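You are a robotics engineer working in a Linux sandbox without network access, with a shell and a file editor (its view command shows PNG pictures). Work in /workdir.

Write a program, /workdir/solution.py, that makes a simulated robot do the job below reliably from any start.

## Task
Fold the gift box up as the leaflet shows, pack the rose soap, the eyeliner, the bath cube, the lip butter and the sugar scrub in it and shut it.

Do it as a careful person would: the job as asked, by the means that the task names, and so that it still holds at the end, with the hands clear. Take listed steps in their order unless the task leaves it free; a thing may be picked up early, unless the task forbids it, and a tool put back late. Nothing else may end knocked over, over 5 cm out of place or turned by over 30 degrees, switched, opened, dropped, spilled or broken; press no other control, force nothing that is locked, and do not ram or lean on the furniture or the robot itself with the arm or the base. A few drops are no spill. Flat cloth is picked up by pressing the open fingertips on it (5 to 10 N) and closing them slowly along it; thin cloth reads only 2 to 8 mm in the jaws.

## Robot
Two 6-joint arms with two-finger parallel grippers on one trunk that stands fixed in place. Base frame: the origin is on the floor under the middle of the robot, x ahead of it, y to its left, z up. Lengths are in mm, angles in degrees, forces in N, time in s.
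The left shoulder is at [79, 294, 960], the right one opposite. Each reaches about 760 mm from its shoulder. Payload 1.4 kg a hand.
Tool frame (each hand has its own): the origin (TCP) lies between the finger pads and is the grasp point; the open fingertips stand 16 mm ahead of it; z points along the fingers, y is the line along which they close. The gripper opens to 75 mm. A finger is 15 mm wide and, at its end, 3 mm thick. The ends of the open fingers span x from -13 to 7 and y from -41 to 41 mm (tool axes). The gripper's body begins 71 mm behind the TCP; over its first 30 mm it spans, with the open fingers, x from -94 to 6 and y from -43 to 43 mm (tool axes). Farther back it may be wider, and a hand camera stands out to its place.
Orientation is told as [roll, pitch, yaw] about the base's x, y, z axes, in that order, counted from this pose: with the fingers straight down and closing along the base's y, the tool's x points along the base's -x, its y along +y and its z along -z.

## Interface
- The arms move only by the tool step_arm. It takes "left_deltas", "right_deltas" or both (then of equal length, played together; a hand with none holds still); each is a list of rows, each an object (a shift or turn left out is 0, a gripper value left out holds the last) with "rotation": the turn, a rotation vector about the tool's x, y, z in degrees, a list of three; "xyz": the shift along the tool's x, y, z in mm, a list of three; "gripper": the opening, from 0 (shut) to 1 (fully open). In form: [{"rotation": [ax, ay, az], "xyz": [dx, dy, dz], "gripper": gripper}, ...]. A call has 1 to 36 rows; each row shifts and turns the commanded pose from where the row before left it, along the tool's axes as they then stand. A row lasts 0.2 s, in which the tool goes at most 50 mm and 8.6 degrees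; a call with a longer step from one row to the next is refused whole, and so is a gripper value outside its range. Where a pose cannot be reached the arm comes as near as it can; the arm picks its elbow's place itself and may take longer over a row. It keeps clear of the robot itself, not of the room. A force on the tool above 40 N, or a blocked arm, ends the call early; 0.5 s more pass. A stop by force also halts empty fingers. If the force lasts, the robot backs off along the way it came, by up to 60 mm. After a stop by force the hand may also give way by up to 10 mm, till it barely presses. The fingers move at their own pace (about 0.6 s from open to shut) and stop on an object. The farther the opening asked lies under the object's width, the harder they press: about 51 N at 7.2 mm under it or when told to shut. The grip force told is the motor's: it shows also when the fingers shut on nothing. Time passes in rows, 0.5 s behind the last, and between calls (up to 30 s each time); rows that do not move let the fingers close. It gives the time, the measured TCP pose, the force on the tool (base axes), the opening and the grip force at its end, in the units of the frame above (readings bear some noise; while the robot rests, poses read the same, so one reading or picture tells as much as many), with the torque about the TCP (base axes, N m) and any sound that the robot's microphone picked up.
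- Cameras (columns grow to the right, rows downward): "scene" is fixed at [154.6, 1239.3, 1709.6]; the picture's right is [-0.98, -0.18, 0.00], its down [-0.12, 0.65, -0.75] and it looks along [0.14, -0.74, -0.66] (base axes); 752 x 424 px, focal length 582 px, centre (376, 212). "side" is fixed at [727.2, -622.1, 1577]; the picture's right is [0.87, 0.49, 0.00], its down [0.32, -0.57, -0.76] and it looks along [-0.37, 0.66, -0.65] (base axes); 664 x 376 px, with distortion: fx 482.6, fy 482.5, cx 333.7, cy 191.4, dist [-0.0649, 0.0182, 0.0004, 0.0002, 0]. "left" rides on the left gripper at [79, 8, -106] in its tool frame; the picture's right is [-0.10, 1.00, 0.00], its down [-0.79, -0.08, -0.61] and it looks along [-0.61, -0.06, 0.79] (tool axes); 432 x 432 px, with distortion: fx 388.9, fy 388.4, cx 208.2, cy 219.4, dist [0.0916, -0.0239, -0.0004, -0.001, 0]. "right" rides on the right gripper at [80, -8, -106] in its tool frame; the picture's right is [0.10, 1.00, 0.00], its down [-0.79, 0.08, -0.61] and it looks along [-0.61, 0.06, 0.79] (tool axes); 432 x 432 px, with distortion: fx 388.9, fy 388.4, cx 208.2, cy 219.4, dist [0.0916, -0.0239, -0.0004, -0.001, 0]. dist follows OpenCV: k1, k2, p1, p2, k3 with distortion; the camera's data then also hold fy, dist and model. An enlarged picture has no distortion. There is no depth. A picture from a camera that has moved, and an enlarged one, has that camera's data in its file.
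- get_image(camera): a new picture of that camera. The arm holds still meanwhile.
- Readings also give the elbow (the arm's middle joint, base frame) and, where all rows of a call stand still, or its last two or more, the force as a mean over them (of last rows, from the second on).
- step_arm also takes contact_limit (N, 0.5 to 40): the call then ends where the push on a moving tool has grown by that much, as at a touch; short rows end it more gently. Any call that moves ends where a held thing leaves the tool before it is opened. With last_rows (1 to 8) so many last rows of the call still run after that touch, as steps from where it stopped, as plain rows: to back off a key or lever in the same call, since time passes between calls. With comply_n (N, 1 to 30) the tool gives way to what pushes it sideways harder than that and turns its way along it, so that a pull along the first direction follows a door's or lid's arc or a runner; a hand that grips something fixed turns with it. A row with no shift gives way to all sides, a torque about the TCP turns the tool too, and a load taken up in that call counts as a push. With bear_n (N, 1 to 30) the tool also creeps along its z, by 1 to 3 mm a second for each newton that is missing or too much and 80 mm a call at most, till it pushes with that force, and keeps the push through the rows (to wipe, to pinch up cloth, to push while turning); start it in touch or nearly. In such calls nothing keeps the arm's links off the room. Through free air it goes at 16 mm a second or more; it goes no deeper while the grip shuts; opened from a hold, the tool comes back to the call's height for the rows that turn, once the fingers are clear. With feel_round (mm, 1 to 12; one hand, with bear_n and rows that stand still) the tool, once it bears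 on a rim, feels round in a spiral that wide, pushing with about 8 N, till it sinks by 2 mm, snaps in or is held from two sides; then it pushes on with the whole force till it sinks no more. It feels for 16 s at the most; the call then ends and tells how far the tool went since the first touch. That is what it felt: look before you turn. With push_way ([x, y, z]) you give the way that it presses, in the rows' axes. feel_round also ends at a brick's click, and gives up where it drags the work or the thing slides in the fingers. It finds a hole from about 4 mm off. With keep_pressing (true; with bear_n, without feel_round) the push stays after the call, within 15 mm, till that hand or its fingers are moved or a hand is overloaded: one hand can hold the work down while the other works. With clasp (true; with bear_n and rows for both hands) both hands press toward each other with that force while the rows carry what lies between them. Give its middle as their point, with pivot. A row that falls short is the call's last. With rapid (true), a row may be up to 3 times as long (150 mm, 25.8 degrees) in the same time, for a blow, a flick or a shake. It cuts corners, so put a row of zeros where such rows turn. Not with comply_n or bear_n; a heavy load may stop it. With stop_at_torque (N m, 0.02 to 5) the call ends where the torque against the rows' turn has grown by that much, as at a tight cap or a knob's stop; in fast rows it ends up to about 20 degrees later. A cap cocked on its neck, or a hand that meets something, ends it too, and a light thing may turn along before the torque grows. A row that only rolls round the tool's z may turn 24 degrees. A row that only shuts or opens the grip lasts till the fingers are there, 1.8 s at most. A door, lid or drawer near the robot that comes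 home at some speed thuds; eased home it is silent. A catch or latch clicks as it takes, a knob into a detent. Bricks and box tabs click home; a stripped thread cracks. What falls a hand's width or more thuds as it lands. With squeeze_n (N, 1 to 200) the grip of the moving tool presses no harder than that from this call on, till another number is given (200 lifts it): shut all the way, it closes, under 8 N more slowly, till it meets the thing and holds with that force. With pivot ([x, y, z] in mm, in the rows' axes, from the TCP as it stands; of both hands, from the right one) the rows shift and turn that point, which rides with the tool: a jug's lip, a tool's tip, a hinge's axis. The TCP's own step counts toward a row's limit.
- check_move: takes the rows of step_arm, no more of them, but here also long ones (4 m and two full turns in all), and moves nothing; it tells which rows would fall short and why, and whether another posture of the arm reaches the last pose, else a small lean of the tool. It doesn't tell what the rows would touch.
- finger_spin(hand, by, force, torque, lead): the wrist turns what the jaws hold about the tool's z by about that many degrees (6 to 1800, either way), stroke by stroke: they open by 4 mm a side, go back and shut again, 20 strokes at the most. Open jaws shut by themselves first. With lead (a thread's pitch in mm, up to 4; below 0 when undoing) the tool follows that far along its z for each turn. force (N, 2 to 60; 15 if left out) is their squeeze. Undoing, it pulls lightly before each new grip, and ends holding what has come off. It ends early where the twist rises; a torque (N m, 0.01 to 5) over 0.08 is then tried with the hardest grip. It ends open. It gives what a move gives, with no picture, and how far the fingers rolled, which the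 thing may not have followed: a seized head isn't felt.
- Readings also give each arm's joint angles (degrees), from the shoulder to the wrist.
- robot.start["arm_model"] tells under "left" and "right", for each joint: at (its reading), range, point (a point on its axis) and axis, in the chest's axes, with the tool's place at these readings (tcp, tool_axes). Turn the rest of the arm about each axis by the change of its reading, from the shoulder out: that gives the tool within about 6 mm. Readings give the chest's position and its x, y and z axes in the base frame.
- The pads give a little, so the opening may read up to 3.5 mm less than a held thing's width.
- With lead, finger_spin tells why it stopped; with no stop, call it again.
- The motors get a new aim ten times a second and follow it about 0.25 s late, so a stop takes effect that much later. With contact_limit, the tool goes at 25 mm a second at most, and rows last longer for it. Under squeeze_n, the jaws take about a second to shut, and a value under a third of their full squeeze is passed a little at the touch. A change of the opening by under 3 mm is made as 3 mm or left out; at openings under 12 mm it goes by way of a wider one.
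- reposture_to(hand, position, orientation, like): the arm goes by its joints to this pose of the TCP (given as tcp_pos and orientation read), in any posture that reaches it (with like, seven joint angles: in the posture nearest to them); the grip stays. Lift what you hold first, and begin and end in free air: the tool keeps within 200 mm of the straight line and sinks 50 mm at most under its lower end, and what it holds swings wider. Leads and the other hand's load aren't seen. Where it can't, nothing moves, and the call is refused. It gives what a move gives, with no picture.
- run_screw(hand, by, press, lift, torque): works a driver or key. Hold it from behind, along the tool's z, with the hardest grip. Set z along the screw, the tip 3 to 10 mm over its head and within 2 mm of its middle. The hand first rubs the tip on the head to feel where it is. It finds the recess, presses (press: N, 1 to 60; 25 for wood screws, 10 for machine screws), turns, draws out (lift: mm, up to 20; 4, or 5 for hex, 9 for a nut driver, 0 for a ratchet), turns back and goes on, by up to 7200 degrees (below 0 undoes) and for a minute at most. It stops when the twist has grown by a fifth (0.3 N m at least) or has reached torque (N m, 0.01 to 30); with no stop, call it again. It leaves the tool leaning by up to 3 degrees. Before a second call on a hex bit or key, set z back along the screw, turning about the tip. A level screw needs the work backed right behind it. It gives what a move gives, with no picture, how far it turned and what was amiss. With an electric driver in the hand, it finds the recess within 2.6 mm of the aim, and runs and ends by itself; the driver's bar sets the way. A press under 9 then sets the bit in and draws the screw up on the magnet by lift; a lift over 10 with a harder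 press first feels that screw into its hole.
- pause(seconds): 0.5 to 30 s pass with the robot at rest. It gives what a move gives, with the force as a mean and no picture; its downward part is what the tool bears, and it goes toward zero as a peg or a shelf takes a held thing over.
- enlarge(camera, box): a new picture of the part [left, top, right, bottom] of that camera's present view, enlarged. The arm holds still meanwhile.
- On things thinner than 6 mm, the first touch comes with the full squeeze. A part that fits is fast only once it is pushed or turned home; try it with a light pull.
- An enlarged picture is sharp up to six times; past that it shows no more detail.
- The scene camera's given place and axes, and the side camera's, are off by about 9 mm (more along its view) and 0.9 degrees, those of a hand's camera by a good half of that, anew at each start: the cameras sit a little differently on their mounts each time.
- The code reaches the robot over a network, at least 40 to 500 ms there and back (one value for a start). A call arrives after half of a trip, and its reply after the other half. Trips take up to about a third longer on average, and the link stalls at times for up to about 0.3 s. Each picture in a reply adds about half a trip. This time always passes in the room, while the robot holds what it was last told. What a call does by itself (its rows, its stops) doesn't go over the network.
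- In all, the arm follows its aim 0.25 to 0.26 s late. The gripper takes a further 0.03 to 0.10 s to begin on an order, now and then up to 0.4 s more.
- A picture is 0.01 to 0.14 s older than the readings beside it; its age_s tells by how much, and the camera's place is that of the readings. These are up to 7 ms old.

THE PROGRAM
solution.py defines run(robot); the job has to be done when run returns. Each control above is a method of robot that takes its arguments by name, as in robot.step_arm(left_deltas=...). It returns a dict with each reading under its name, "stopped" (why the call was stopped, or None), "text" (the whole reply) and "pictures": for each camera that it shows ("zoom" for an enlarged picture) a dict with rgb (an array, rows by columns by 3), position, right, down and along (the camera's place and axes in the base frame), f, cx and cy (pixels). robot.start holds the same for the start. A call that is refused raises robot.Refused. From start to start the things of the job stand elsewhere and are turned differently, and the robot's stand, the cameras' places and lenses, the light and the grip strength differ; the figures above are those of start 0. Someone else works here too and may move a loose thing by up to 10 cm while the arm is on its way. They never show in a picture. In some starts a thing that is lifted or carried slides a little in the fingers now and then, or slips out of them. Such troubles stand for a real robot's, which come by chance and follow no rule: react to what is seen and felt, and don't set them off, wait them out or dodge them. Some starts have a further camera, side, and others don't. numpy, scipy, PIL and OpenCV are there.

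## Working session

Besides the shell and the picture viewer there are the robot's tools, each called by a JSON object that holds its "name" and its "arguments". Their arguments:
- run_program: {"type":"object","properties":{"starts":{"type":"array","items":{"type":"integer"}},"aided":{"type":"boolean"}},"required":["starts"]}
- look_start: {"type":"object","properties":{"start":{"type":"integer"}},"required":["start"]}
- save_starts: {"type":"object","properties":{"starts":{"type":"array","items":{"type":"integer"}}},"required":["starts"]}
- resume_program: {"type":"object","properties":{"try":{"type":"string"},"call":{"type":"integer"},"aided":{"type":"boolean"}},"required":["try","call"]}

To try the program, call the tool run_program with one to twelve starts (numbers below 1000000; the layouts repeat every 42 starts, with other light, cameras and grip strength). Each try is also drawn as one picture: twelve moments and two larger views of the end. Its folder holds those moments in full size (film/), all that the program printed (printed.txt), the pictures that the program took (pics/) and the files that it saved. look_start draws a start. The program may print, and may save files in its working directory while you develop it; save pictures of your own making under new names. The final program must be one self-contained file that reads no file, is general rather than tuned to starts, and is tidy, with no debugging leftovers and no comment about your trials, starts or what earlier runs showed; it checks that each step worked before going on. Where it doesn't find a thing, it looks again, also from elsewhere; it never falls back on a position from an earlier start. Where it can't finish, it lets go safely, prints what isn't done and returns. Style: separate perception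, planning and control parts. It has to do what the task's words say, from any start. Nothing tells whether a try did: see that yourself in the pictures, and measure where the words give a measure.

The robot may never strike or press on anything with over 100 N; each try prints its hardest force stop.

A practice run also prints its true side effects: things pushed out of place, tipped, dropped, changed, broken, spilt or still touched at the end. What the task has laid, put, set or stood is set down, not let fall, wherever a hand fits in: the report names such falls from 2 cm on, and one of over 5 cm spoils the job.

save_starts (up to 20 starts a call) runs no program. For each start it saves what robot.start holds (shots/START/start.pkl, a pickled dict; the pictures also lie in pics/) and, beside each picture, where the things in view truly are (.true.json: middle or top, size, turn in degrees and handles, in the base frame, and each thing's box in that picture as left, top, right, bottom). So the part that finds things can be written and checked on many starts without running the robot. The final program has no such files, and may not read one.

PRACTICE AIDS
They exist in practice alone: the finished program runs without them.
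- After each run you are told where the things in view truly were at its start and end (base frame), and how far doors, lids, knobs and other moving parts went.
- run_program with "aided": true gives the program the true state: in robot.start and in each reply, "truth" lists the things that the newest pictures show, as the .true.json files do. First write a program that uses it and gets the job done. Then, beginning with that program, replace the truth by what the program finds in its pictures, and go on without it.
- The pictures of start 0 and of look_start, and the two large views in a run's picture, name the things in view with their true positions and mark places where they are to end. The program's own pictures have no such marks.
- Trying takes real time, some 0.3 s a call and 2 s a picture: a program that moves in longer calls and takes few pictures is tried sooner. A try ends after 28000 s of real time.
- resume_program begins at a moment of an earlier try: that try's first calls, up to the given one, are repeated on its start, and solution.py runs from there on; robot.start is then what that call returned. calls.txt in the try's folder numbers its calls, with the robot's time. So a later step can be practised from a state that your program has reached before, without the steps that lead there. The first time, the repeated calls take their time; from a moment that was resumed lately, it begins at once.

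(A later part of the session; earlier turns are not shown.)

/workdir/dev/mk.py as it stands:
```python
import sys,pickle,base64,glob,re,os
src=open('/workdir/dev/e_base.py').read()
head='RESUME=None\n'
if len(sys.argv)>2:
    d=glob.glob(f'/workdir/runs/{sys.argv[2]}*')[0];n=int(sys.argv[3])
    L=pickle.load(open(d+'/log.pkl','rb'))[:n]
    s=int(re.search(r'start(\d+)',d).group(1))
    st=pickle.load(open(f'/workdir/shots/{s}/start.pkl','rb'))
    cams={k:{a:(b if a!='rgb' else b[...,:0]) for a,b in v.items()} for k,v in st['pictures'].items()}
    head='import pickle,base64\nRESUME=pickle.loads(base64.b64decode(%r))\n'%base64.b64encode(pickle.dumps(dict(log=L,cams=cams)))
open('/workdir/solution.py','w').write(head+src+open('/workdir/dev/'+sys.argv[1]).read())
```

```bash
cd /workdir && cat src/f_things.py src/e_belief.py
```

```text
# ======================================================================================
# Perception: the leaflet and the gifts
# ======================================================================================

def find_leaflet(view, camera):
    """Place of the leaflet's lower edge, and how well it was found."""
    image = np.log(view.rgb.min(2) + 20)
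    place, score = np.array([700.0, 200, 0]), 0
    for inset, reach, step in ((25, (225, 400, 45), (25, 25, 7.5)), (10, (32, 32, 9), (8, 8, 3)), (5, (9, 9, 3), (3, 3, 1))):
        places = grid(place, reach, step)
        scores = outline_scores(view, camera, image, *rim_points(LEAFLET, inset), places, 0.35)
        place, score = places[scores.argmax()], scores.max()
    return place, score


def likeness(view, gift):
    """An image that is about 1 higher on a gift than around it. Black is darker or less red than wood and card."""
    if gift.hues is None:
        return np.log(view.rgb + 10) @ np.float32([-2, 0, 1]) / 0.4
    hue, saturation, value = np.moveaxis(cv2.cvtColor(view.rgb / 255, cv2.COLOR_RGB2HSV), -1, 0)
    half = np.ptp(gift.hues) / 2
    return between(wrap(hue - np.mean(gift.hues)), -half, half, 8) * saturation * value / (value + 0.06) / 0.14


def open_to_view(view, camera, box, leaflet):
    """The pixels that are not hidden by the robot, the leaflet or the raised parts of the box."""
    free = view.free.copy()
    for corners in [put(LEAFLET, leaflet)] + [box.corners([name]) for name in NAMES]:
        if corners[:, 2].max() > TABLE_Z + 25 and camera.depth(corners).min() > 10:
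            corners[:, 2] = np.maximum(corners[:, 2], TABLE_Z + 22)
            cv2.fillConvexPoly(free, cv2.convexHull(camera.project(corners).astype(np.int32)), 0)
    return free


def gift_scores(gift, level, camera, image, free, places, inset):
    """How well the outline of a gift shows at each of some places, on opposite sides alike: at most 1.

    The image holds the likeness and the three colours. Mainly a gift's top shows its colour, as its sides mirror what
    it lies on; where glare hides that colour, any change of colour counts in part.
    """
    top, outward = (put(points, places) for points in gift.rim())
    outward[..., :2] -= places[:, None, :2]
    top[..., 2] = level + gift.size[2]
    outline = top - UP * gift.size[2] * (((top - camera.position) * outward).sum(-1, keepdims=True) < 0)
    outside = camera.project(outline + inset * outward)
    changes = np.array([sample_image(image, camera.project(rim - inset * outward)) for rim in (top, outline)]) - sample_image(image, outside)
    steps = np.maximum(np.tanh(1.5 * changes[..., 0]), 0.6 * np.tanh(3 * np.abs(changes[..., 1:]).max(-1) - 0.3))
    steps = np.average(steps, 0, (0.85, 0.15) if level > TABLE_Z or gift.hues is None else (0.6, 0.4))
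    steps = np.where(camera.shows(outside) & (sample_image(free, outside) > 0.99), steps, 0.3)
    return 0.7 * np.minimum(steps, np.roll(steps, steps.shape[1] // 2, 1)).mean(1) + 0.3 * steps.mean(1)


def lettering(view, camera, gift, place, level):
    """How plainly light letters show on a black gift's top, which tells it from a shadow or a gap: 0 to 1."""
    middle = put(grid((0, 0, level + gift.size[2]), (22, 3, 0), (1, 1, 1)), place)
    tones = np.log(sample_image(view.tone, camera.project(middle)) + 10)
    return np.interp(np.ptp(np.percentile(tones, (30, 95))), (0.1, 0.3), (0, 1))


def find_gift(view, camera, gift, world):
    """Where a gift most likely lies in a picture: how well it shows there, its place and its level.

    It counts in a place's favour if the gift last lay there.
    """
    image = np.dstack([likeness(view, gift), np.log(view.rgb + 10)]).astype(np.float32)
    free, others = open_to_view(view, camera, world.box, world.leaflet), world.without(gift)
    cells = np.stack(np.meshgrid(np.arange(130, 860, 5.0), np.arange(-520, 520, 5.0), [TABLE_Z + 12]), -1)[:, :, 0]
    pixels = camera.project(cells)
    seen = camera.shows(pixels) * (camera.depth(cells) > 40) * sample_image(free, pixels)
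    values = sample_image(cv2.blur(image[..., 0], (5, 5)), pixels)
    near, around = (ndimage.gaussian_filter(values * seen, size) / (ndimage.gaussian_filter(seen, size) + 1e-6)
                    for size in (gift.size[1] / 15, gift.size[1] / 5 + 2))
    blobs = (near - around) * seen
    peaks = (blobs == ndimage.maximum_filter(blobs, 9)) & (blobs > 0.15)
    best = 0.0, None, TABLE_Z
    for cell in cells[peaks][np.argsort(-blobs[peaks])[:4 if gift.hues else 12]]:
        place, level, pixel = flat(cell), world.box.level(cell), camera.depth(cell) / camera.focal[0]
        for inset, reach, step, sweep, turning in ((4, 0.45 * gift.size[0], 4, 90, 10), (2.5, 6, 2, 12, 4), (1.8, 2.1, 0.7, 4, 1)):
            places = grid(place, (reach, reach, 0 if gift.round else sweep), (step, step, turning))
            scores = gift_scores(gift, level, camera, image, free, places, max(inset, 1.6 * pixel))
            weights = np.exp(100 * (scores - scores.max())) * (np.abs(places[:, 2] - places[scores.argmax(), 2]) < 25)
            place = weights @ places / weights.sum()
            level = world.box.level(place)
            if scores.max() < 0.4:
                break
        score = scores.max() * (1 if gift.hues else 0.65 + 0.35 * lettering(view, camera, gift, place, level))
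        if gift.place is not None and np.linalg.norm((place - gift.place)[:2]) < 15:
            score += 0.2
        if score > best[0] and others.beyond_things(flat(place, level + 18)) > 6:
            best = score, place, level
    return best


# ======================================================================================
# Perception: one estimate of the box and of the errors of arms and cameras
# ======================================================================================

MOUNT_SPREAD, MOUNT_PLAY = [2.5, 3.5, 5.5, 0.4, 0.4, 0.4], [0.15, 0.15, 0.15, 0.02, 0.02, 0.02]
ARM_SPREAD = [7.0, 5.0, 2.5, 0.45, 0.7, 0.6, 0.8, 0.8, 2.6, 1.3, 2.8] + MOUNT_SPREAD
ARM_PLAY = np.array([0.1, 0.1, 0.1, 0.01, 0.01, 0.1, 0.04, 0.04, 0.1, 0.1, 0.06] + MOUNT_PLAY)
FIXED_SPREAD = [6.0, 6.0, 10.0, 0.7, 0.7, 0.7]
FIXED_PLAY = np.array([0.3, 0.3, 0.5, 0.02, 0.02, 0.02])
BOX_VALUES = 2 + len(NAMES)
_ENDS = np.cumsum([0, BOX_VALUES] + 2 * [len(ARM_SPREAD)] + 2 * [len(FIXED_SPREAD)])
BLOCKS = {name: slice(*_ENDS[i:i + 2]) for i, name in enumerate(("box", "left", "right", "scene", "side"))}
EDGE_STEP = 0.3
GOOD_FIT = 0.6
DOUBT = 6.0
# The angles that are tried for a crease. The low back wall shows little by itself, so it is tried together with the lid.
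SWEEPS = {("front",): grid([50], [50], [1.5]),
          ("back", "lid"): np.array([(back, lid) for back, lid in grid((46, 44), (44, 52), (4, 0.9)) if -48 < lid - back < 24])}
SWEEPS.update({(name,): np.arange(-14 if "ear" in name else 0, 126, 2.0)[:, None]
               for name in NAMES[1:] if name not in ("front", "top", "back", "lid")})


class Belief:
    """Mean and covariance, refined with each picture by fitting the box's edges."""

    def __init__(self):
        spread = [200, 200, 40] + [0.2] * (BOX_VALUES - 3) + 2 * ARM_SPREAD + 2 * FIXED_SPREAD
        self.mean, self.covariance = np.zeros(len(spread)), np.diag(np.square(spread))
        self.evidence, self.support = {}, {}

    @property
    def box(self):
        return Box(self.mean[:BOX_VALUES])

    def spread(self, name):
        return np.sqrt(self.covariance[Box.slot(name), Box.slot(name)])

    def model(self, side):
        return ArmModel(side, self.mean[BLOCKS[side]])

    def camera(self, view):
        return view.camera(self.mean[BLOCKS[view.name]])[0]

    def mask(self, view):
        view.mask_robot(self.camera(view), {side: self.model(side) for side in SIGN})

    def loosen(self, slots, spreads):
        self.covariance[slots, slots] += np.square(spreads)

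    def expect_angle(self, name, angle, spread):
        slot = Box.slot(name)
        self.mean[slot] = angle
        self.covariance[slot], self.covariance[:, slot] = 0, 0
        self.loosen(slot, spread)
        self.evidence[name], self.support[name] = 0, 0

    def expect(self, angles=None, place=None, shift=8.0):
        """Allow for what a hand's work may have done to the box; `angles` gives mean and spread for some creases."""
        self.mean[:3] = self.box.place if place is None else place
        self.loosen([0, 1, 2], [shift, shift, 0.35 * shift])
        self.evidence, self.support = {}, {}
        self.loosen(np.arange(3, BOX_VALUES), np.where(self.mean[3:BOX_VALUES] > 8, 0.7, 0.3))
        for name, (angle, spread) in (angles or {}).items():
            self.expect_angle(name, angle, spread)

    def drop_doubts(self):
        """Take the creases that no picture has shown to be as they were."""
        for name in NAMES[1:]:
            if self.spread(name) > 2.5:
                self.expect_angle(name, self.box[name], 2.5)

    def find_blank(self, view):
        """Search the whole table for the flat blank; tells how well it was found."""
        self.mask(view)
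        camera = self.camera(view)
        points, outward = outline_of(Box.blank(0, 0, 0), UP * 1e5, None, 3)
        place, score = np.array([430.0, 200, 0]), 0
        for inset, reach, step in ((22, (240, 360, 180), (30, 30, 9)), (8, (32, 32, 9), (8, 8, 3))):
            places = grid(place, reach, step)
            scores = card_scores(view, camera, points, inset * outward, places)
            place, score = places[scores.argmax()], scores.max()
        self.mean[:3] = place
        return score

    def update(self, view):
        """Fit a picture; gives the share of the expected edges that it shows. A poor fit changes nothing.

        The box is first searched for, as far as the doubt about it goes.
        """
        self.mask(view)
        block, play = BLOCKS[view.name], ARM_PLAY if view.name in SIGN else FIXED_PLAY
        size, known = len(self.mean), copy.deepcopy(self)
        state = np.concatenate([self.mean, 0 * play])
        state[:3] = self._search_place(view)
        share = 0.0
        for radius in (12, 8, 5, None, 5, 3.5, 3, 3):
            camera, twists = view.camera(state[block] + state[size:])
            box = Box(state[:BOX_VALUES])
            if radius is None:
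                state[:BOX_VALUES] = known._search_angles(view, camera, box).values
                continue
            prior = np.concatenate([known.mean, 0 * play])
            weights = linalg.block_diag(np.linalg.inv(known.covariance), np.diag(play**-2))
            edges, pixels, normals, gradients = Edges.of(box, camera.position, known.sure_panels()).seen(view, camera)
            if len(pixels) < 15:
                return 0.0
            offsets, found = self._nearest_steps(view, edges, pixels, normals, radius)
            slopes = np.zeros((len(offsets), len(state)))
            slopes[:, :BOX_VALUES] = twist_slopes(edges.points, gradients, box_twists(box))
            slopes[:, 3:BOX_VALUES] *= BELOW[1:, edges.panel].T
            slopes[:, block] = slopes[:, size:] = -twist_slopes(edges.points, gradients, twists)
            noise = np.hypot(max(radius / 5, 0.6), np.linalg.norm(gradients, axis=1) * np.where(edges.cut, 0.55 - 0.3 * edges.shade, 0.9))
            tips = self._fingertip_terms(view, camera, twists, state)
            step = np.zeros_like(state)
            for _ in range(5):
                misfit = (offsets - slopes @ step) / noise
                trust = found / (1 + (misfit / 1.5)**2)**2 / noise**2 / 5
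                information = weights + slopes.T @ (slopes * trust[:, None]) + tips[0]
                step = np.linalg.solve(information, slopes.T @ (trust * offsets) + tips[1] + weights @ (prior - state))
            state += step
            if radius <= 5:
                share = np.mean(found & (np.abs(misfit) < 2.5)) + 1e-6
        if share > GOOD_FIT:
            self.evidence, self.support = known.evidence, known.support
            self.mean, self.covariance = state[:size], np.linalg.inv(information)[:size, :size]
        return share

    def promise(self, view):
        """How much a view would tell: the gain in information, and more if it shows panels that are in doubt."""
        block, box = BLOCKS[view.name], self.box
        camera, twists = view.camera(self.mean[block])
        self.mask(view)
        edges, _, _, gradients = Edges.of(box, camera.position).seen(view, camera)
        moving = twist_slopes(edges.points, gradients, box_twists(box))
        moving[:, 3:] *= BELOW[1:, edges.panel].T
        slopes = np.hstack([moving, -twist_slopes(edges.points, gradients, twists)]) / 2
        slots = np.r_[BLOCKS["box"], block]
        play = np.diag(np.r_[np.zeros(BOX_VALUES), ARM_PLAY if view.name in SIGN else FIXED_PLAY]**2)
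        gain = np.linalg.slogdet(np.eye(len(slots)) + slopes.T @ slopes @ (self.covariance[np.ix_(slots, slots)] + play))[1]
        gain -= np.linalg.slogdet(np.eye(len(slots)) + slopes.T @ slopes @ play)[1]
        telling = (np.abs(moving[:, 3:]) > 0.25)[edges.cut].sum(0)
        return gain / 2 + 2 * np.tanh(telling / 20)[self.doubts()[3:] > 2].sum()

    def doubts(self):
        """The spread of the box's values, as far as it doesn't come from the errors of arms and cameras."""
        return np.sqrt(np.diag(np.linalg.inv(np.linalg.inv(self.covariance)[:BOX_VALUES, :BOX_VALUES])))

    def sure_panels(self, given=()):
        doubtful = np.array([False] + [self.spread(name) > DOUBT and name not in given for name in NAMES[1:]])
        return ~BELOW[doubtful].any(0)

    @staticmethod
    def _nearest_steps(view, edges, pixels, normals, radius):
        shifts = np.arange(-radius - 1, radius + 1.1, 0.5)
        contrast = view.contrast(edges, pixels, normals, shifts[None])
        best = np.clip((contrast * np.exp(-0.5 * (shifts / radius)**2)).argmax(1), 1, len(shifts) - 2)
        before, peak, after = (contrast[np.arange(len(best)), best + k] for k in (-1, 0, 1))
        fine = np.clip(0.5 * (before - after) / np.minimum(before - 2 * peak + after, -1e-6), -1, 1)
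        return shifts[best] + 0.5 * fine + 0.2, peak > EDGE_STEP

    def _fingertip_terms(self, view, camera, twists, state):
        """What the fingertips in a hand's own picture tell about its camera's mount."""
        information, pull = np.zeros((len(state), len(state))), np.zeros(len(state))
        if view.name in SIGN and view.openings[view.name] > JAWS - 3:
            block = BLOCKS[view.name]
            pose = ArmModel(view.name, state[block] + state[len(self.mean):]).pose(view.postures[view.name])
            for jaw in (-1, 1):
                tip = pose.at((FINGERTIP + Y * view.openings[view.name] / 2) * [1, jaw, 1])
                pixel = camera.project(tip)
                found = view.fingertip(pixel)
                if found is not None:
                    slopes = np.zeros((2, len(state)))
                    gradients = (camera.project(tip + np.eye(3)) - pixel).T
                    slopes[:, block.stop - 6:block.stop] = -twist_slopes(tip, gradients, twists[-6:])
                    trust = 0.2 / (1 + np.sum((found - pixel)**2) / 100)
                    information += trust * slopes.T @ slopes
                    pull += trust * slopes.T @ (found - pixel)
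        return information, pull

    def _search_place(self, view):
        camera, twists = view.camera(self.mean[BLOCKS[view.name]])
        box = self.box
        edges, _, _, gradients = Edges.of(box, camera.position, self.sure_panels()).seen(view, camera)
        if np.sum(edges.kind == OUTLINE) < 15:
            return box.place
        slopes = np.zeros((len(gradients), len(self.mean)))
        slopes[:, :3] = twist_slopes(edges.points, gradients, box_twists(box)[:3])
        slopes[:, BLOCKS[view.name]] = -twist_slopes(edges.points, gradients, twists)
        doubt = np.sqrt(((slopes @ self.covariance) * slopes).sum(1)) / np.linalg.norm(gradients, axis=1)
        reach = min(2.5 * np.percentile(doubt, 80), 130)
        points, outward = outline_of(box, camera.position, self.sure_panels(), 2)
        place = box.place
        while reach > 3:
            step = max(reach / 6, 2)
            places = grid(place, (reach, reach, min(reach / 3.5, 25)), (step, step, step / 2.5))
            scores = card_scores(view, camera, points, (0.5 * step + 1.5) * outward, places)
            place = places[(scores * (1 - 0.1 * np.linalg.norm((places - place)[:, :2], axis=1) / reach)).argmax()]
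            reach = 1.5 * step if step > 2 else 0
        return place

    def _search_angles(self, view, camera, box):
        """Try each crease that is in doubt through its range, and take the angle once the pictures so far agree on one.

        A crease also comes into doubt when the pictures lack its panel's edges.
        """
        for names, angles in SWEEPS.items():
            first, step = names[0], angles[1, -1] - angles[0, -1]
            if not self.sure_panels()[INDEX[PANELS[first].parent]]:
                continue
            if max(map(self.spread, names)) <= DOUBT:
                self.support[first] = self.support.get(first, 0) + edge_support(view, camera, box, np.isin(NAMES, names))
                if self.support[first] > -6:
                    continue
                for name in names:
                    self.expect_angle(name, box[name], 15)
            panels = self.sure_panels(names)
            self.evidence[first] = self.evidence.get(first, 0) + np.array(
                [edge_support(view, camera, box.bent(dict(zip(names, row))), panels, BELOW[INDEX[first]]) for row in angles])
            whole, own = self.evidence[first].T
            scores = whole - np.minimum(sum(((column - box[name]) / self.spread(name))**2 for name, column in zip(names, angles.T)), 5)
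            likely = scores > scores.max() - 4
            if own[scores.argmax()] > 4 and np.ptp(angles[likely], axis=0).max() < 10.5 * step:
                found = dict(zip(names, np.average(angles, 0, np.exp(scores - scores.max()) * likely)))
                for name, angle in found.items():
                    self.expect_angle(name, angle, 2.5 * step)
                box = box.bent(found)
        return box


def outline_of(box, eye, panels, stride):
    """Points on the box's outline against the room, and the directions out of it, in the box's own axes."""
    edges = Edges.of(box, eye, panels)
    edges = edges.only(np.flatnonzero(edges.kind == OUTLINE)[::stride])
    return box.local(edges.points) + UP * TABLE_Z, edges.away @ box.axes


def card_scores(view, camera, points, outward, places):
    return outline_scores(view, camera, view.pinkness.clip(0.2, 0.5), points - outward, points + outward, places, 0.25)


def edge_support(view, camera, box, panels, part=None):
    """How many more of the edges of some panels a picture shows than it lacks."""
    edges, pixels, normals, gradients = Edges.of(box, camera.position, panels).seen(view, camera)
    shifts = np.outer(0.7 + 1.2 * np.linalg.norm(gradients, axis=1), np.linspace(-1, 1, 5))
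    shown = np.clip(view.contrast(edges, pixels, normals, shifts).max(1) / (2 * EDGE_STEP), 0, 1) - 0.55
    return shown.sum() if part is None else (shown.sum(), shown[part[edges.panel]].sum())
```

```bash
cd /workdir && cat dev2/common.py dev2/all.py dev2/mk.py
```

```text
def mstr(job, m):
    if isinstance(m, Stroke): return '%s %s a%.0f in%.0f top%d lean%d K%.1f' % (type(m).__name__, short(m.flap.creases[-1]), m.angle, m.inside, m.top, m.lean, job.world.stiffness(m.side, m.start))
    p = m.steps[0].pose; return '%s at %s z %s x %s c%.0f' % (m.side[0], job.box.local(p.point).astype(int), np.round(p.axes[:, 2] @ job.box.axes, 1), np.round(p.axes[:, 0] @ job.box.axes, 1), m.cost)
def hook(cls, name, before=None, after=None):
    f = getattr(cls, name)
    def g(job, *a, **k):
        t = time.process_time()
        if before: before(job, *a)
        r = f(job, *a, **k)
        if after: after(job, r, time.process_time() - t, *a)
        return r
    setattr(cls, name, g)
def fresh(): return {n: a for n, a in tangles().items() if n in INDEX and DEV['truth'][n]['call'] > DEV.get('since', 0)}
RESCUE = False
def _inspect(job):
    DEV['since'] = DEV['calls']; DEV['group'] = DEV['calls']; err = None
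    try: _inspect0(job)
    except Trouble as e: err = e
    DEV['group'] = None; T = fresh(); bad = {n: job.box[n] - a for n, a in T.items() if abs(job.box[n] - a) > 5}; d = job.box.place - tplace()
    print('SEEN', 'n%d' % sum(v['call'] > DEV['since'] for v in DEV['views']), '%d,%d,%d' % tuple(job.box.place), ' '.join('%s=%.0f' % (short(n), job.box[n]) + ('(%+.0f)' % (job.box[n] - T[n]) if abs(job.box[n] - T.get(n, job.box[n])) > 2 else '') for n in sorted(NAMES[1:]) if abs(job.box[n]) > 5 or n in bad))
    if T and (bad or err or np.abs(d).max() > 20):
        print('WRONG', err, bad, d)
        if RESCUE:
            for n, a in T.items():
                if n in bad or job.belief.spread(n) > 3: job.belief.expect_angle(n, a, 1.5)
            job.belief.expect(place=tplace() + getattr(job, 'off', 0), shift=3); job.look('scene'); job.look_well(job.idle, (220, 380)); err = None
    elif T: job.off = d
    if err: raise err
    if not job.busy: mark(job, 'seen', True)
_inspect0 = Worker.inspect; Worker.inspect = _inspect
_init0 = Trouble.__init__
def _tinit(self, *a): Exception.__init__(self, *a); print('TROUBLE', DEV['calls'], *a)
Trouble.__init__ = _tinit
TASKS = 'find_box find_gifts fold_sides fold_ears roll_front fold_lid_flaps raise_back pack shut'.split()
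for _n in TASKS: hook(Folder, _n, after=lambda job, r, t, n=_n: mark(job, n))
hook(Folder, 'arrange', after=lambda job, r, t, p, work: print('PLAN', DEV['calls'], '%.0fs' % t, ' | '.join(mstr(job, m) for m in r)))
hook(Folder, 'slide', before=lambda job, m: print('SLIDE', job.box.place, m.boxes[-1].place, m.work[:1], mstr(job, m)))
def gerr(job, g, place):
    t = DEV['truth'].get(g.name)
    return '' if not t or place is None else 'err %s tilt %s z%.0f' % (np.r_[place[:2] - t['centre'][:2] - getattr(job, 'off', np.zeros(3))[:2], 0 if g.round else wrap(place[2] - t['yaw'], 180)].astype(int), t['tilt'], t['foot_top_z'][0])
def _sight(job, r, t, g, view):
    print('  sight #%d' % view.call, view.name, short(g.name), '%.2f' % r[0], None if r[1] is None else r[1].astype(int), gerr(job, g, r[1]))
    DEV['views'].append(dict(call=view.call, name=view.name, meta=view.meta, png=view.jpg, postures=view.postures, openings=view.openings, mean=job.belief.mean.copy(), cov=job.belief.covariance.copy(), truth=copy.deepcopy(DEV['truth']), gift=g.name, leaflet=job.leaflet, found=r))
hook(Carrier, 'sight', after=_sight)
hook(Carrier, 'reach_for', after=lambda job, r, t, g, *a: print('CARRY', DEV['calls'], g.name, r[0].side, r[0].across, r[0].lean, g.place.astype(int), r[1].astype(int)))
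hook(Carrier, 'carry', after=lambda job, *a: mark(job, 'carried', True))
hook(Hands, 'grip', after=lambda h, r, t, side, o: show(JOB[0], side, 'grip'))
_run0 = run
def whole(skip=(), stop=None):
    def body(job):
        globals()['Folder'] = lambda robot: job
        for n in list(skip) + (TASKS[TASKS.index(stop):] if stop else []): setattr(job, n, lambda: None)
        _run0(job.hands.robot); print('END t%.0f' % job.hands.reading['time'], tstr())
    return wrap_run(body, Folder)
run = whole(TASKS[:2] if RESUME else ())
import sys,pickle,glob
src=''.join(open(f).read() for f in sorted(glob.glob('/workdir/src/*.py')))
if len(sys.argv)>1:
    res=None
    if len(sys.argv)>2:
        d=[f'/workdir/runs/{sys.argv[2]}']
        M=pickle.load(open(d[0]+'/dev.pkl','rb'))['marks'];n=int(sys.argv[3]);res=(n,M[n])
    src+=open('/workdir/dev2/harness.py').read()+'RESUME=%r\n'%(res,)+open('/workdir/dev2/common.py').read()+open('/workdir/dev2/'+sys.argv[1]).read()
open('/workdir/solution.py','w').write(src);compile(src,'s','exec')
```

```bash
cd /workdir && cat dev2/harness.py; cat tmp/vw.py; cat tmp/lib.py; grep -n "sight #5[6-9]\|CARRY\|TROUBLE" runs/057_start66/log.txt | head -40
```

```text
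# ---------------- dev harness ----------------
import pickle, time, traceback, sys
np.set_printoptions(precision=1, suppress=True, linewidth=200)
LOGF = open('log.txt', 'w'); say = print
def print(*a): say(*a, file=LOGF, flush=True)
DEV = dict(calls=0, views=[], marks={}, log=[], truth={})
def tname(n): return n.replace('gift box ','').replace(' wall','').replace('wall ','').replace('lid wing','wing').replace('lid flap','tuck')
def short(n): return ''.join(w[0] for w in n.split()) if ' ' in n else n[:3]
_call0 = Hands._call
def _call(self, tool, **a):
    if self.reading['time'] > 3200: raise RuntimeError('dev time limit')
    r = _call0(self, tool, **a); DEV['calls'] += 1
    for t in r.get('truth') or []: DEV['truth'][tname(t['name'])] = dict(t, call=DEV['calls'])
    DEV['log'].append(dict(call=DEV['calls'], tool=tool, r={k: v for k, v in self.reading.items() if k not in ('pictures', 'arm_model')}))
    if r.get('stopped') or 'out of reach' in r.get('text', ''): print('  STOP', DEV['calls'], str(r['stopped'])[:90], [x[:150] for x in r['text'].split('\n') if 'reach' in x])
    snd = [x for x in r.get('text', '').split('\n') if any(w in x.lower() for w in ('sound', 'click', 'thud', 'heard'))]
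    if snd: print('  SOUND', DEV['calls'], snd)
    return r
Hands._call = _call
def tangles(): return {n: t['now'] for n, t in DEV['truth'].items() if 'now' in t}
def tplace():
    g = DEV['truth'].get('gift box'); return np.array([*g['centre'][:2], g['yaw']]) if g else np.zeros(3)
def tstr():
    g = DEV['truth'].get('gift box')
    if not g: return ''
    return '%d,%d,%d%s ' % (*tplace(), ' T%d' % g['tilt'] if g['tilt'] else '') + ' '.join('%s=%.0f%s' % (short(n), a, '' if DEV['truth'][n]['call'] == DEV['calls'] else '?') for n, a in sorted(tangles().items()) if abs(a) > 1.5 and (DEV['truth'][n]['call'] == DEV['calls'] or VERBOSE > 1))
def show(job, side, tag=''):
    h = job.hands; P = h.pose(side); p = job.box.local(P.point); y = P.axes[:, 1]
    print(' ', tag, '#%d t%.0f' % (DEV['calls'], h.reading['time']), side[0], p, 'tilt%.1f' % np.degrees(np.arcsin(y[2] * np.sign(y @ (P.point - job.box.centre)))), 'F', np.round(h.reading[side + '_wrist_force']).astype(int), 'w%.1f/%.0f g%.0f' % (h.width(side), h.jaws[side], h.reading[side + '_grip_force']), '|', tstr())
VERBOSE = 1
JOB = []
_follow0 = Hands.follow
def _follow(self, ways, **k):
    r = _follow0(self, ways, **k)
    if JOB and VERBOSE > 0 and max(map(len, ways.values())) > 2:
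        for side in ways: show(JOB[0], side, sys._getframe(1).f_code.co_name[:6])
    return r
Hands.follow = _follow
_play0 = Hands._play
def _play(self, ways, **k):
    r = _play0(self, ways, **k)
    if not r and 'body' in self.reading['text']:
        for side, w in ways.items():
            d = np.array([beyond_trunk(arm_spheres(side, a, o))[~UPPER_ARM] - RADII[~UPPER_ARM] for a, o in w]); i = d.min(0).argmin()
            print('   trunk', d.min(1), 'sphere', (SPHERE_CENTRE[~UPPER_ARM][i] - ZERO_HAND.point) @ ZERO_HAND.axes, SPHERE_LINK[~UPPER_ARM][i], 'aim', w[-1][0])
    return r
Hands._play = _play
_view0 = Hands._view
def _view(self, name, picture):
    v = _view0(self, name, picture); v.call = DEV['calls']; v.meta = {k: x for k, x in picture.items() if k != 'rgb'}; v.jpg = cv2.imencode('.png', picture['rgb'])[1]
    return v
Hands._view = _view
_update0 = Belief.update
def _update(self, view, *a, **k):
    rec = dict(call=view.call, name=view.name, meta=view.meta, png=view.jpg, postures=view.postures, openings=view.openings, mean=self.mean.copy(), cov=self.covariance.copy(), args=(a, k), group=DEV.get('group'), truth=copy.deepcopy(DEV['truth']))
    DEV['views'].append(rec); s = _update0(self, view, *a, **k); rec['after'] = self.mean.copy(); rec['share'] = s
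    if VERBOSE > 0:
        T = tangles(); d = ' '.join('%s%+.0f' % (short(n), self.box[n] - T[n]) for n in T if n in INDEX and DEV['truth'][n]['call'] == DEV['calls'] and abs(self.box[n] - T[n]) > 4)
        print('  look #%d %s %.2f' % (view.call, view.name, s), self.box.place - tplace(), d)
    return s
Belief.update = _update
def mark(job, tag, quiet=False):
    h = job.hands
    DEV['marks'][DEV['calls']] = pickle.dumps(dict(tag=tag, mean=job.belief.mean, cov=job.belief.covariance, aims=h.aims, trims=h.trims, jaws=h.jaws, truth=DEV['truth'],
        reading={k: v for k, v in h.reading.items() if k not in ('pictures', 'arm_model', 'truth')}, start=DEV['start'],
        gifts=[dict(vars(g)) for g in job.gifts], table=job.table and job.table.reaches, job={k: v for k, v in vars(job).items() if k not in ('belief', 'hands', 'gifts', 'table') and not callable(v)}))
    if quiet: return print('  mark', DEV['calls'])
    print('MARK', tag, DEV['calls'], 't%.0f' % h.reading['time'], 'wall%.0f cpu%.0f' % (time.time() - T0, time.process_time()), tstr())
T0 = time.time()
class _Start:
    def __init__(s, robot, start): s.robot, s.start, s.Refused = robot, start, robot.Refused
    def __getattr__(s, k): return getattr(s.robot, k)
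def begin(robot, cls):
    if RESUME is None:
        st = robot.start
        DEV['start'] = {**{k: v for k, v in st.items() if k not in ('pictures', 'arm_model', 'truth')}, 'pictures': {n: {**p, 'rgb': p['rgb'].shape} for n, p in st['pictures'].items()}}
        for t in st.get('truth') or []: DEV['truth'][tname(t['name'])] = dict(t, call=0)
        return cls(robot)
    R = pickle.loads(RESUME[1]); DEV['calls'] = RESUME[0]; DEV['start'] = R['start']; DEV['truth'] = R['truth']
    job = cls(_Start(robot, {**R['start'], 'pictures': {n: {**p, 'rgb': np.zeros(p['rgb'], np.uint8)} for n, p in R['start']['pictures'].items()}}))
    h = job.hands; h.reading.update(R['reading']); h.reading.update(robot.start); h.aims, h.trims, h.jaws = R['aims'], R['trims'], R['jaws']
    job.belief.mean, job.belief.covariance = R['mean'], R['cov']; vars(job).update(R['job'])
    job.table = Table.__new__(Table); job.table.reaches = R['table']
    for g, d in zip(job.gifts, R['gifts']): vars(g).update(d)
    return job
def true_gifts(job):
    for g in job.gifts:
        t = DEV['truth'].get(g.name)
        if t: g.place = np.array([*t['centre'][:2], t['yaw']]) + np.r_[(job.box.place - tplace())[:2], 0]; g.level = t['foot_top_z'][0]
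def true_angles(job, spread=2):
    for n, a in tangles().items():
        if n in INDEX and abs(job.box[n] - a) > 1.5 and DEV['truth'][n]['call'] == DEV['calls']: job.belief.expect_angle(n, a, spread)
def dump():
    pickle.dump({k: DEV[k] for k in ('views', 'marks', 'log')}, open('dev.pkl', 'wb'))
def wrap_run(body, cls):
    def run(robot):
        try: JOB.append(begin(robot, cls)); body(JOB[0])
        except Exception: print(traceback.format_exc()); say(traceback.format_exc()[-300:])
        finally: dump()
    return run
def snap(job, name, tag, box=None):
    h = job.hands; r = h._call('enlarge', camera=name, box=box) if box else h._call('get_image', camera=name)
    DEV['snaps'] = DEV.get('snaps', 0) + 1
    cv2.imwrite('s%03d_%s.png' % (DEV['snaps'], tag), r['pictures']['zoom' if box else name]['rgb'][..., ::-1])
# vw.py run call... : mosaic of recorded views
import sys,pickle,cv2,numpy as np
D=pickle.load(open(f'/workdir/runs/{sys.argv[1]}/dev.pkl','rb'));ims=[]
for c in map(int,sys.argv[2:]):
    v=next(v for v in D['views'] if v['call']==c);im=cv2.imdecode(v['png'],1)[...,::-1].copy()
    im=cv2.resize(im,(int(im.shape[1]*380/im.shape[0]),380));cv2.putText(im,f"{c} {v['name']}",(5,18),0,.6,(0,255,255),2);ims.append(im)
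rows=[[]]
for im in ims:
    if sum(i.shape[1] for i in rows[-1])+im.shape[1]>1540: rows.append([])
    rows[-1].append(im)
rows=[np.hstack(r) for r in rows];W=max(r.shape[1] for r in rows)
cv2.imwrite('/workdir/tmp/vw.png',np.vstack([np.pad(r,((0,0),(0,W-r.shape[1]),(0,0))) for r in rows]))
import glob,pickle,sys
for f in sorted(glob.glob('/workdir/src/[a-y]_*.py')): exec(compile(open(f).read(),f,'exec'))
from PIL import Image
np.set_printoptions(precision=1,suppress=True,linewidth=200)
def start(s): return pickle.load(open(f'/workdir/shots/{s}/start.pkl','rb'))
def truth(s):
    import json
    T={}
    for f in glob.glob(f'/workdir/shots/{s}/pics/*.true.json'):
        for t in json.load(open(f))['things']: T[t['name']]=t
    return T
def montage(ims,cols,out='/workdir/tmp/m.png'):
    h=max(i.shape[0] for i in ims);w=max(i.shape[1] for i in ims);M=np.zeros((h*((len(ims)+cols-1)//cols),w*cols,3),np.uint8)
    for k,i in enumerate(ims): M[k//cols*h:k//cols*h+i.shape[0],k%cols*w:k%cols*w+i.shape[1]]=i
    Image.fromarray(M).save(out)
27:  sight #56 scene lb 0.99 [ 263 -193    0] err [-8  1  0] tilt 0 z740
28:  sight #58 right lb 1.00 [ 263 -191    0] err [-8  3  0] tilt 0 z740
29:  sight #59 scene ss 0.35 [ 171 -287    0] err [-297 -127    0] tilt 0 z740
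471:  sight #567 right rs 1.16 [ 369 -172   23] err [0 0 1] tilt 0 z740
472:CARRY 567 rose soap right 90 0 [ 369 -172   23] [343 120  -5]
477:  sight #581 right rs 1.13 [348 119  -6] err [18  0  0] tilt 0 z743
479:  sight #583 right bc 0.99 [ 561 -166  -23] err [18  0  0] tilt 0 z740
480:  sight #585 right bc 0.99 [ 545 -166  -22] err [2 0 0] tilt 0 z740
481:  sight #587 right bc 0.99 [ 561 -166  -23] err [19  0  0] tilt 0 z740
482:  sight #589 right bc 0.99 [ 544 -166  -22] err [2 0 0] tilt 0 z740
483:  sight #591 right bc 0.99 [ 562 -167  -23] err [19 -1  0] tilt 0 z740
484:  sight #593 right bc 0.99 [ 542 -166  -22] err [ 0 -1  0] tilt 0 z740
485:TROUBLE 593 the bath cube doesn't stay in its place
490:  sight #599 scene bc 0.00 None 
506:TROUBLE 624 the bath cube doesn't stay in its place
526:TROUBLE 654 the bath cube doesn't stay in its place
546:TROUBLE 683 the bath cube doesn't stay in its place
```

```bash
cd /workdir && cat src/k_hands.py; sed -n 1,70p src/d_views.py
```

```text
# ======================================================================================
# Control: arms and cameras
# ======================================================================================

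class Trouble(Exception):
    """A step could not be done."""


class Hands:
    """Drives the arms to true poses, and takes pictures."""

    def __init__(self, robot, belief):
        self.robot, self.belief, self.reading = robot, belief, dict(robot.start)
        self.aims = {side: self.posture(side) for side in SIGN}
        self.trims = {side: np.zeros(6) for side in SIGN}
        self.jaws = {side: self.width(side) for side in SIGN}
        self.progress, self.clicks = 0, 0
        self.samples = {name: self._view(name, picture) for name, picture in robot.start["pictures"].items()}

    def posture(self, side):
        return np.delete(np.array(self.reading[side + "_joint angles"], float), 2)

    def width(self, side):
        return self.reading[side + "_width"]

    def strain(self, side):
        """The torques with which the joints press on something."""
        return (self.aims[side] - self.trims[side] - self.posture(side)) / MOTOR_GIVE

    def pose(self, side):
        return self.belief.model(side).pose(self.posture(side) - GEAR_GIVE * self.strain(side))

    def step(self, side):
        return Step(self.pose(side), self.jaws[side])

    def picture(self, name, box=None):
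        reply = self._call("enlarge", camera=name, box=box) if box else self._call("get_image", camera=name)
        return self._view(name, reply["pictures"]["zoom" if box else name])

    def wait(self, seconds):
        for done in range(0, seconds, 30):
            self._call("pause", seconds=min(seconds - done, 30))

    def travel(self, side, path, opening):
        """Go through free air by way of some postures; tells whether the arm got there."""
        self.trims[side] = np.zeros(6)
        last = path[-1] + ((path[-2] if len(path) > 1 else self.aims[side]) - path[-1]) * 0.03
        if not self._play({side: [(posture, opening) for posture in path[:-1] + [last, path[-1]]]}):
            return False
        self.anchor(side)
        return True

    def anchor(self, side):
        """After a stop the robot may aim elsewhere than it is thought to; a free hand shows where."""
        for _ in range(2):
            goal = self.aims[side]
            shift, angle = hand_pose(side, goal).gap(hand_pose(side, self.posture(side)))
            if shift > 6 or angle > 2:
                self.aims[side] = self.posture(side)
                self._play({side: [(goal, self.jaws[side])]})

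    def follow(self, ways, **options):
        """Take one hand or both through steps, each in a row or more; tells whether they went all the way."""
        return self._play({side: [(self._aim(side, step), step.opening) for step in steps]
                           for side, steps in ways.items()}, **options)

    def insist(self, ways, **options):
        """Like follow, but it goes on where the robot stops because the card has slid in the jaws."""
        idle = {side: [(self.aims[side], self.jaws[side])] for side in SIGN if side not in ways}
        trims, done = dict(self.trims), 0
        for attempt in range(12):
            if not (attempt and idle) or self._play(idle):
                self.trims = dict(trims)
                if self.follow({side: steps[min(done, len(steps) - 1):] for side, steps in ways.items()}, **options):
                    return True
                done += self.progress
            if "left the tool" not in str(self.reading["stopped"]):
                break
        self.progress = done
        return False

    def move(self, side, step, pace=30.0, **options):
        """Go straight to a step, by `pace` mm a row."""
        start = self.step(side)
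        shift, angle = start.pose.gap(step.pose)
        return self.follow({side: start.line(step, int(max(shift / pace, angle / 7)) + 1)}, **options)

    def grip(self, side, opening, **options):
        """Work the jaws while the hand keeps its aim."""
        return self._play({side: [(self.aims[side], opening)] * 3}, **options)

    def settle(self, side, step, tolerance=1.0):
        """Work off what the joints' friction leaves between a free hand and its goal."""
        model = self.belief.model(side)
        goal = model.posture(step.pose, exact=True)
        for _ in range(4):
            shift, angle = model.pose(self.posture(side)).gap(step.pose)
            if shift < tolerance and angle < 0.6 * tolerance:
                break
            trim = self.trims[side] + goal - self.posture(side)
            self.trims[side] = trim / max(np.abs(trim).max() / 3, 1)
            self.follow({side: [step]})

    def touch(self, side, step):
        """Come down till the hand's contact point lightly touches; tells how much higher than the step it does."""
        above = step.shifted(9 * UP)
        self.move(side, above)
        self.settle(side, above)
        depth = 0.5 + 5 / self.belief.model(side).stiffness(self.posture(side))
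        way = above.line(step.shifted(-depth * UP), 4)
        for _ in range(4):
            self.follow({side: way})
            height = self.pose(side).at(step.contact)[2] - step.pose.at(step.contact)[2]
            if self.reading[side + "_wrist_force"][2] > 4:
                break
            way = [way[-1].shifted(-2 * UP)]
        return height

    def _aim(self, side, step):
        model = self.belief.model(side)
        posture = model.posture(step.pose, exact=True)
        return np.clip(posture + model.give(posture, step.force, step.contact) + self.trims[side], JOINT_LOW, JOINT_HIGH)

    def _play(self, ways, **options):
        rows, ends = {side: [] for side in ways}, []
        aims, jaws = dict(self.aims), dict(self.jaws)
        for goals in zip(*ways.values()):
            goals = dict(zip(ways, goals))
            for count in itertools.count(1):
                parts = {side: self._rows(side, aims[side], goal[0], count) for side, goal in goals.items()}
                if all(np.linalg.norm(row["xyz"]) < 48 and np.linalg.norm(row["rotation"]) < 8.4
                       for part in parts.values() for row in part):
                    break
            for side, (aim, opening) in goals.items():
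                if abs(opening - ways[side][-1][1]) < 3:
                    opening = ways[side][-1][1]
                if abs(opening - jaws[side]) >= 3 or (opening != jaws[side] and opening in (0, JAWS)):
                    parts[side][0]["gripper"], jaws[side] = float(np.clip(opening / JAWS, 0, 1)), opening
                rows[side] += parts[side]
                aims[side] = aim
            ends.append(len(rows[side]))
        for first in range(0, ends[-1], 36):
            reply = self._call("step_arm", **{side + "_deltas": rows[side][first:first + 36] for side in rows}, **options)
            if reply["stopped"] or "out of reach" in reply["text"]:
                for side in SIGN if reply["stopped"] else ways:
                    self.aims[side], self.trims[side] = self.posture(side), np.zeros(6)
                self.jaws.update({side: self.width(side) for side in ways})
                row = re.search(r"in row (\d+)", str(reply["stopped"]))
                self.progress = np.searchsorted(ends, first + int(row[1]) if row else ends[-1])
                return False
        self.aims, self.jaws = aims, jaws
        return True

    @staticmethod
    def _rows(side, start, goal, count):
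        if np.array_equal(start, goal):
            return [{"xyz": [0.0] * 3, "rotation": [0.0] * 3} for _ in range(count)]
        poses = [hand_pose(side, posture).backed(TIP_AHEAD) for posture in np.linspace(start, goal, count + 1)]
        return [{"xyz": ((b.point - a.point) @ a.axes).tolist(), "rotation": turn_vector(a.axes.T @ b.axes).tolist()}
                for a, b in zip(poses, poses[1:])]

    def _call(self, tool, **arguments):
        reply = getattr(self.robot, tool)(**arguments)
        self.reading.update(reply)
        self.clicks += "".join(re.findall(r"heard:.*", reply["text"])).count("click")
        return reply

    def _view(self, name, picture):
        return View(name, picture, {side: self.posture(side) for side in SIGN}, {side: self.width(side) for side in SIGN})


# ======================================================================================
# Perception: pictures
# ======================================================================================

FINGER_CORNERS = np.array([[9, -2, 3], [9, 5, 3], [-9, -2, 3], [-9, 5, 3], [9, 29, -62], [-58, -2, -54], [-96, -2, -78],
                           [-96, 24, -78], [9, -2, -80], [9, 30, -80]], float)
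FINGERTIP = np.array([7.0, 1.5, 0.0])
PINK = np.array([1, -2, 1], np.float32)


def between(values, low, high, soft):
    """1 well inside a range, 0 well outside it."""
    return np.clip(np.minimum(values - low, high - values) / soft + 0.5, 0, 1)


class View:
    """A picture with what the robot's joints and jaws read when it was taken."""

    def __init__(self, name, picture, postures, openings):
        self.name, self.told, self.postures, self.openings = name, Camera.of(picture), postures, openings
        if name in SIGN:
            hand = hand_pose(name, postures[name])
            self.mount = Pose((self.told.position - hand.point) @ hand.axes, hand.axes.T @ self.told.axes)
        self.rgb = cv2.GaussianBlur(picture["rgb"].astype(np.float32), (0, 0), 0.8)
        self.tone = np.ascontiguousarray(self.rgb[..., 2])
        glare = np.clip((self.tone - 205) / 50, 0, 1) * (self.rgb[..., 0] > 242)
        self.pinkness = cv2.blur(np.log(self.rgb + 8) @ PINK + 0.2 * glare * (self.rgb[..., 1] < 0.93 * self.tone), (3, 3))
        relative = (self.rgb + 8) / cv2.GaussianBlur(self.rgb + 8, (0, 0), 4)
        self.detail = np.dstack([relative @ PINK, relative[..., 1]])
        self.free = np.ones_like(self.tone)

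    def camera(self, errors):
        """The camera as it truly stands, and the twist (turn, shift) by which each error moves it.

        A camera has six errors of its mount: shift and turn. A hand's camera has its arm's errors before these.
        """
        camera, twists = self.told, []
        if self.name in SIGN:
            model, posture = ArmModel(self.name, errors), self.postures[self.name]
            pose = model.pose(posture)
            camera, twists = camera.placed(pose.at(self.mount.point), pose.axes @ self.mount.axes), model.twists(posture)
        camera = camera.nudged(errors[-6:])
        twists += [[0, 0, 0, *axis] for axis in camera.axes.T]
        twists += [np.radians([*axis, *cross(camera.position, axis)]) for axis in camera.axes.T]
        return camera, np.array(twists)

    def moved(self, postures):
        """The view that this hand's camera would have with the arms in other postures, for planning."""
        view = copy.copy(self)
        view.postures = postures
        return view

    def mask_robot(self, camera, models):
        """Mark the pixels that the robot may cover."""
        self.free = np.ones_like(self.tone)
        for side, model in models.items():
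            if side == self.name:
                pose = model.pose(self.postures[side])
                for jaw in (-1, 1):
                    corners = (FINGER_CORNERS + Y * self.openings[side] / 2) * [1, jaw, 1] @ pose.axes.T + pose.point
                    outline = cv2.convexHull(camera.project(corners).astype(np.int32))
                    cv2.fillConvexPoly(self.free, outline, 0)
                    cv2.polylines(self.free, [outline], True, 0, 8)
                self.free[-int(0.2 * camera.size[1]):] = 0
                continue
            centres = model.spheres(self.postures[side], self.openings[side])
            for pixel, depth, radius in zip(camera.project(centres), camera.depth(centres), RADII):
                if depth > 40:
```

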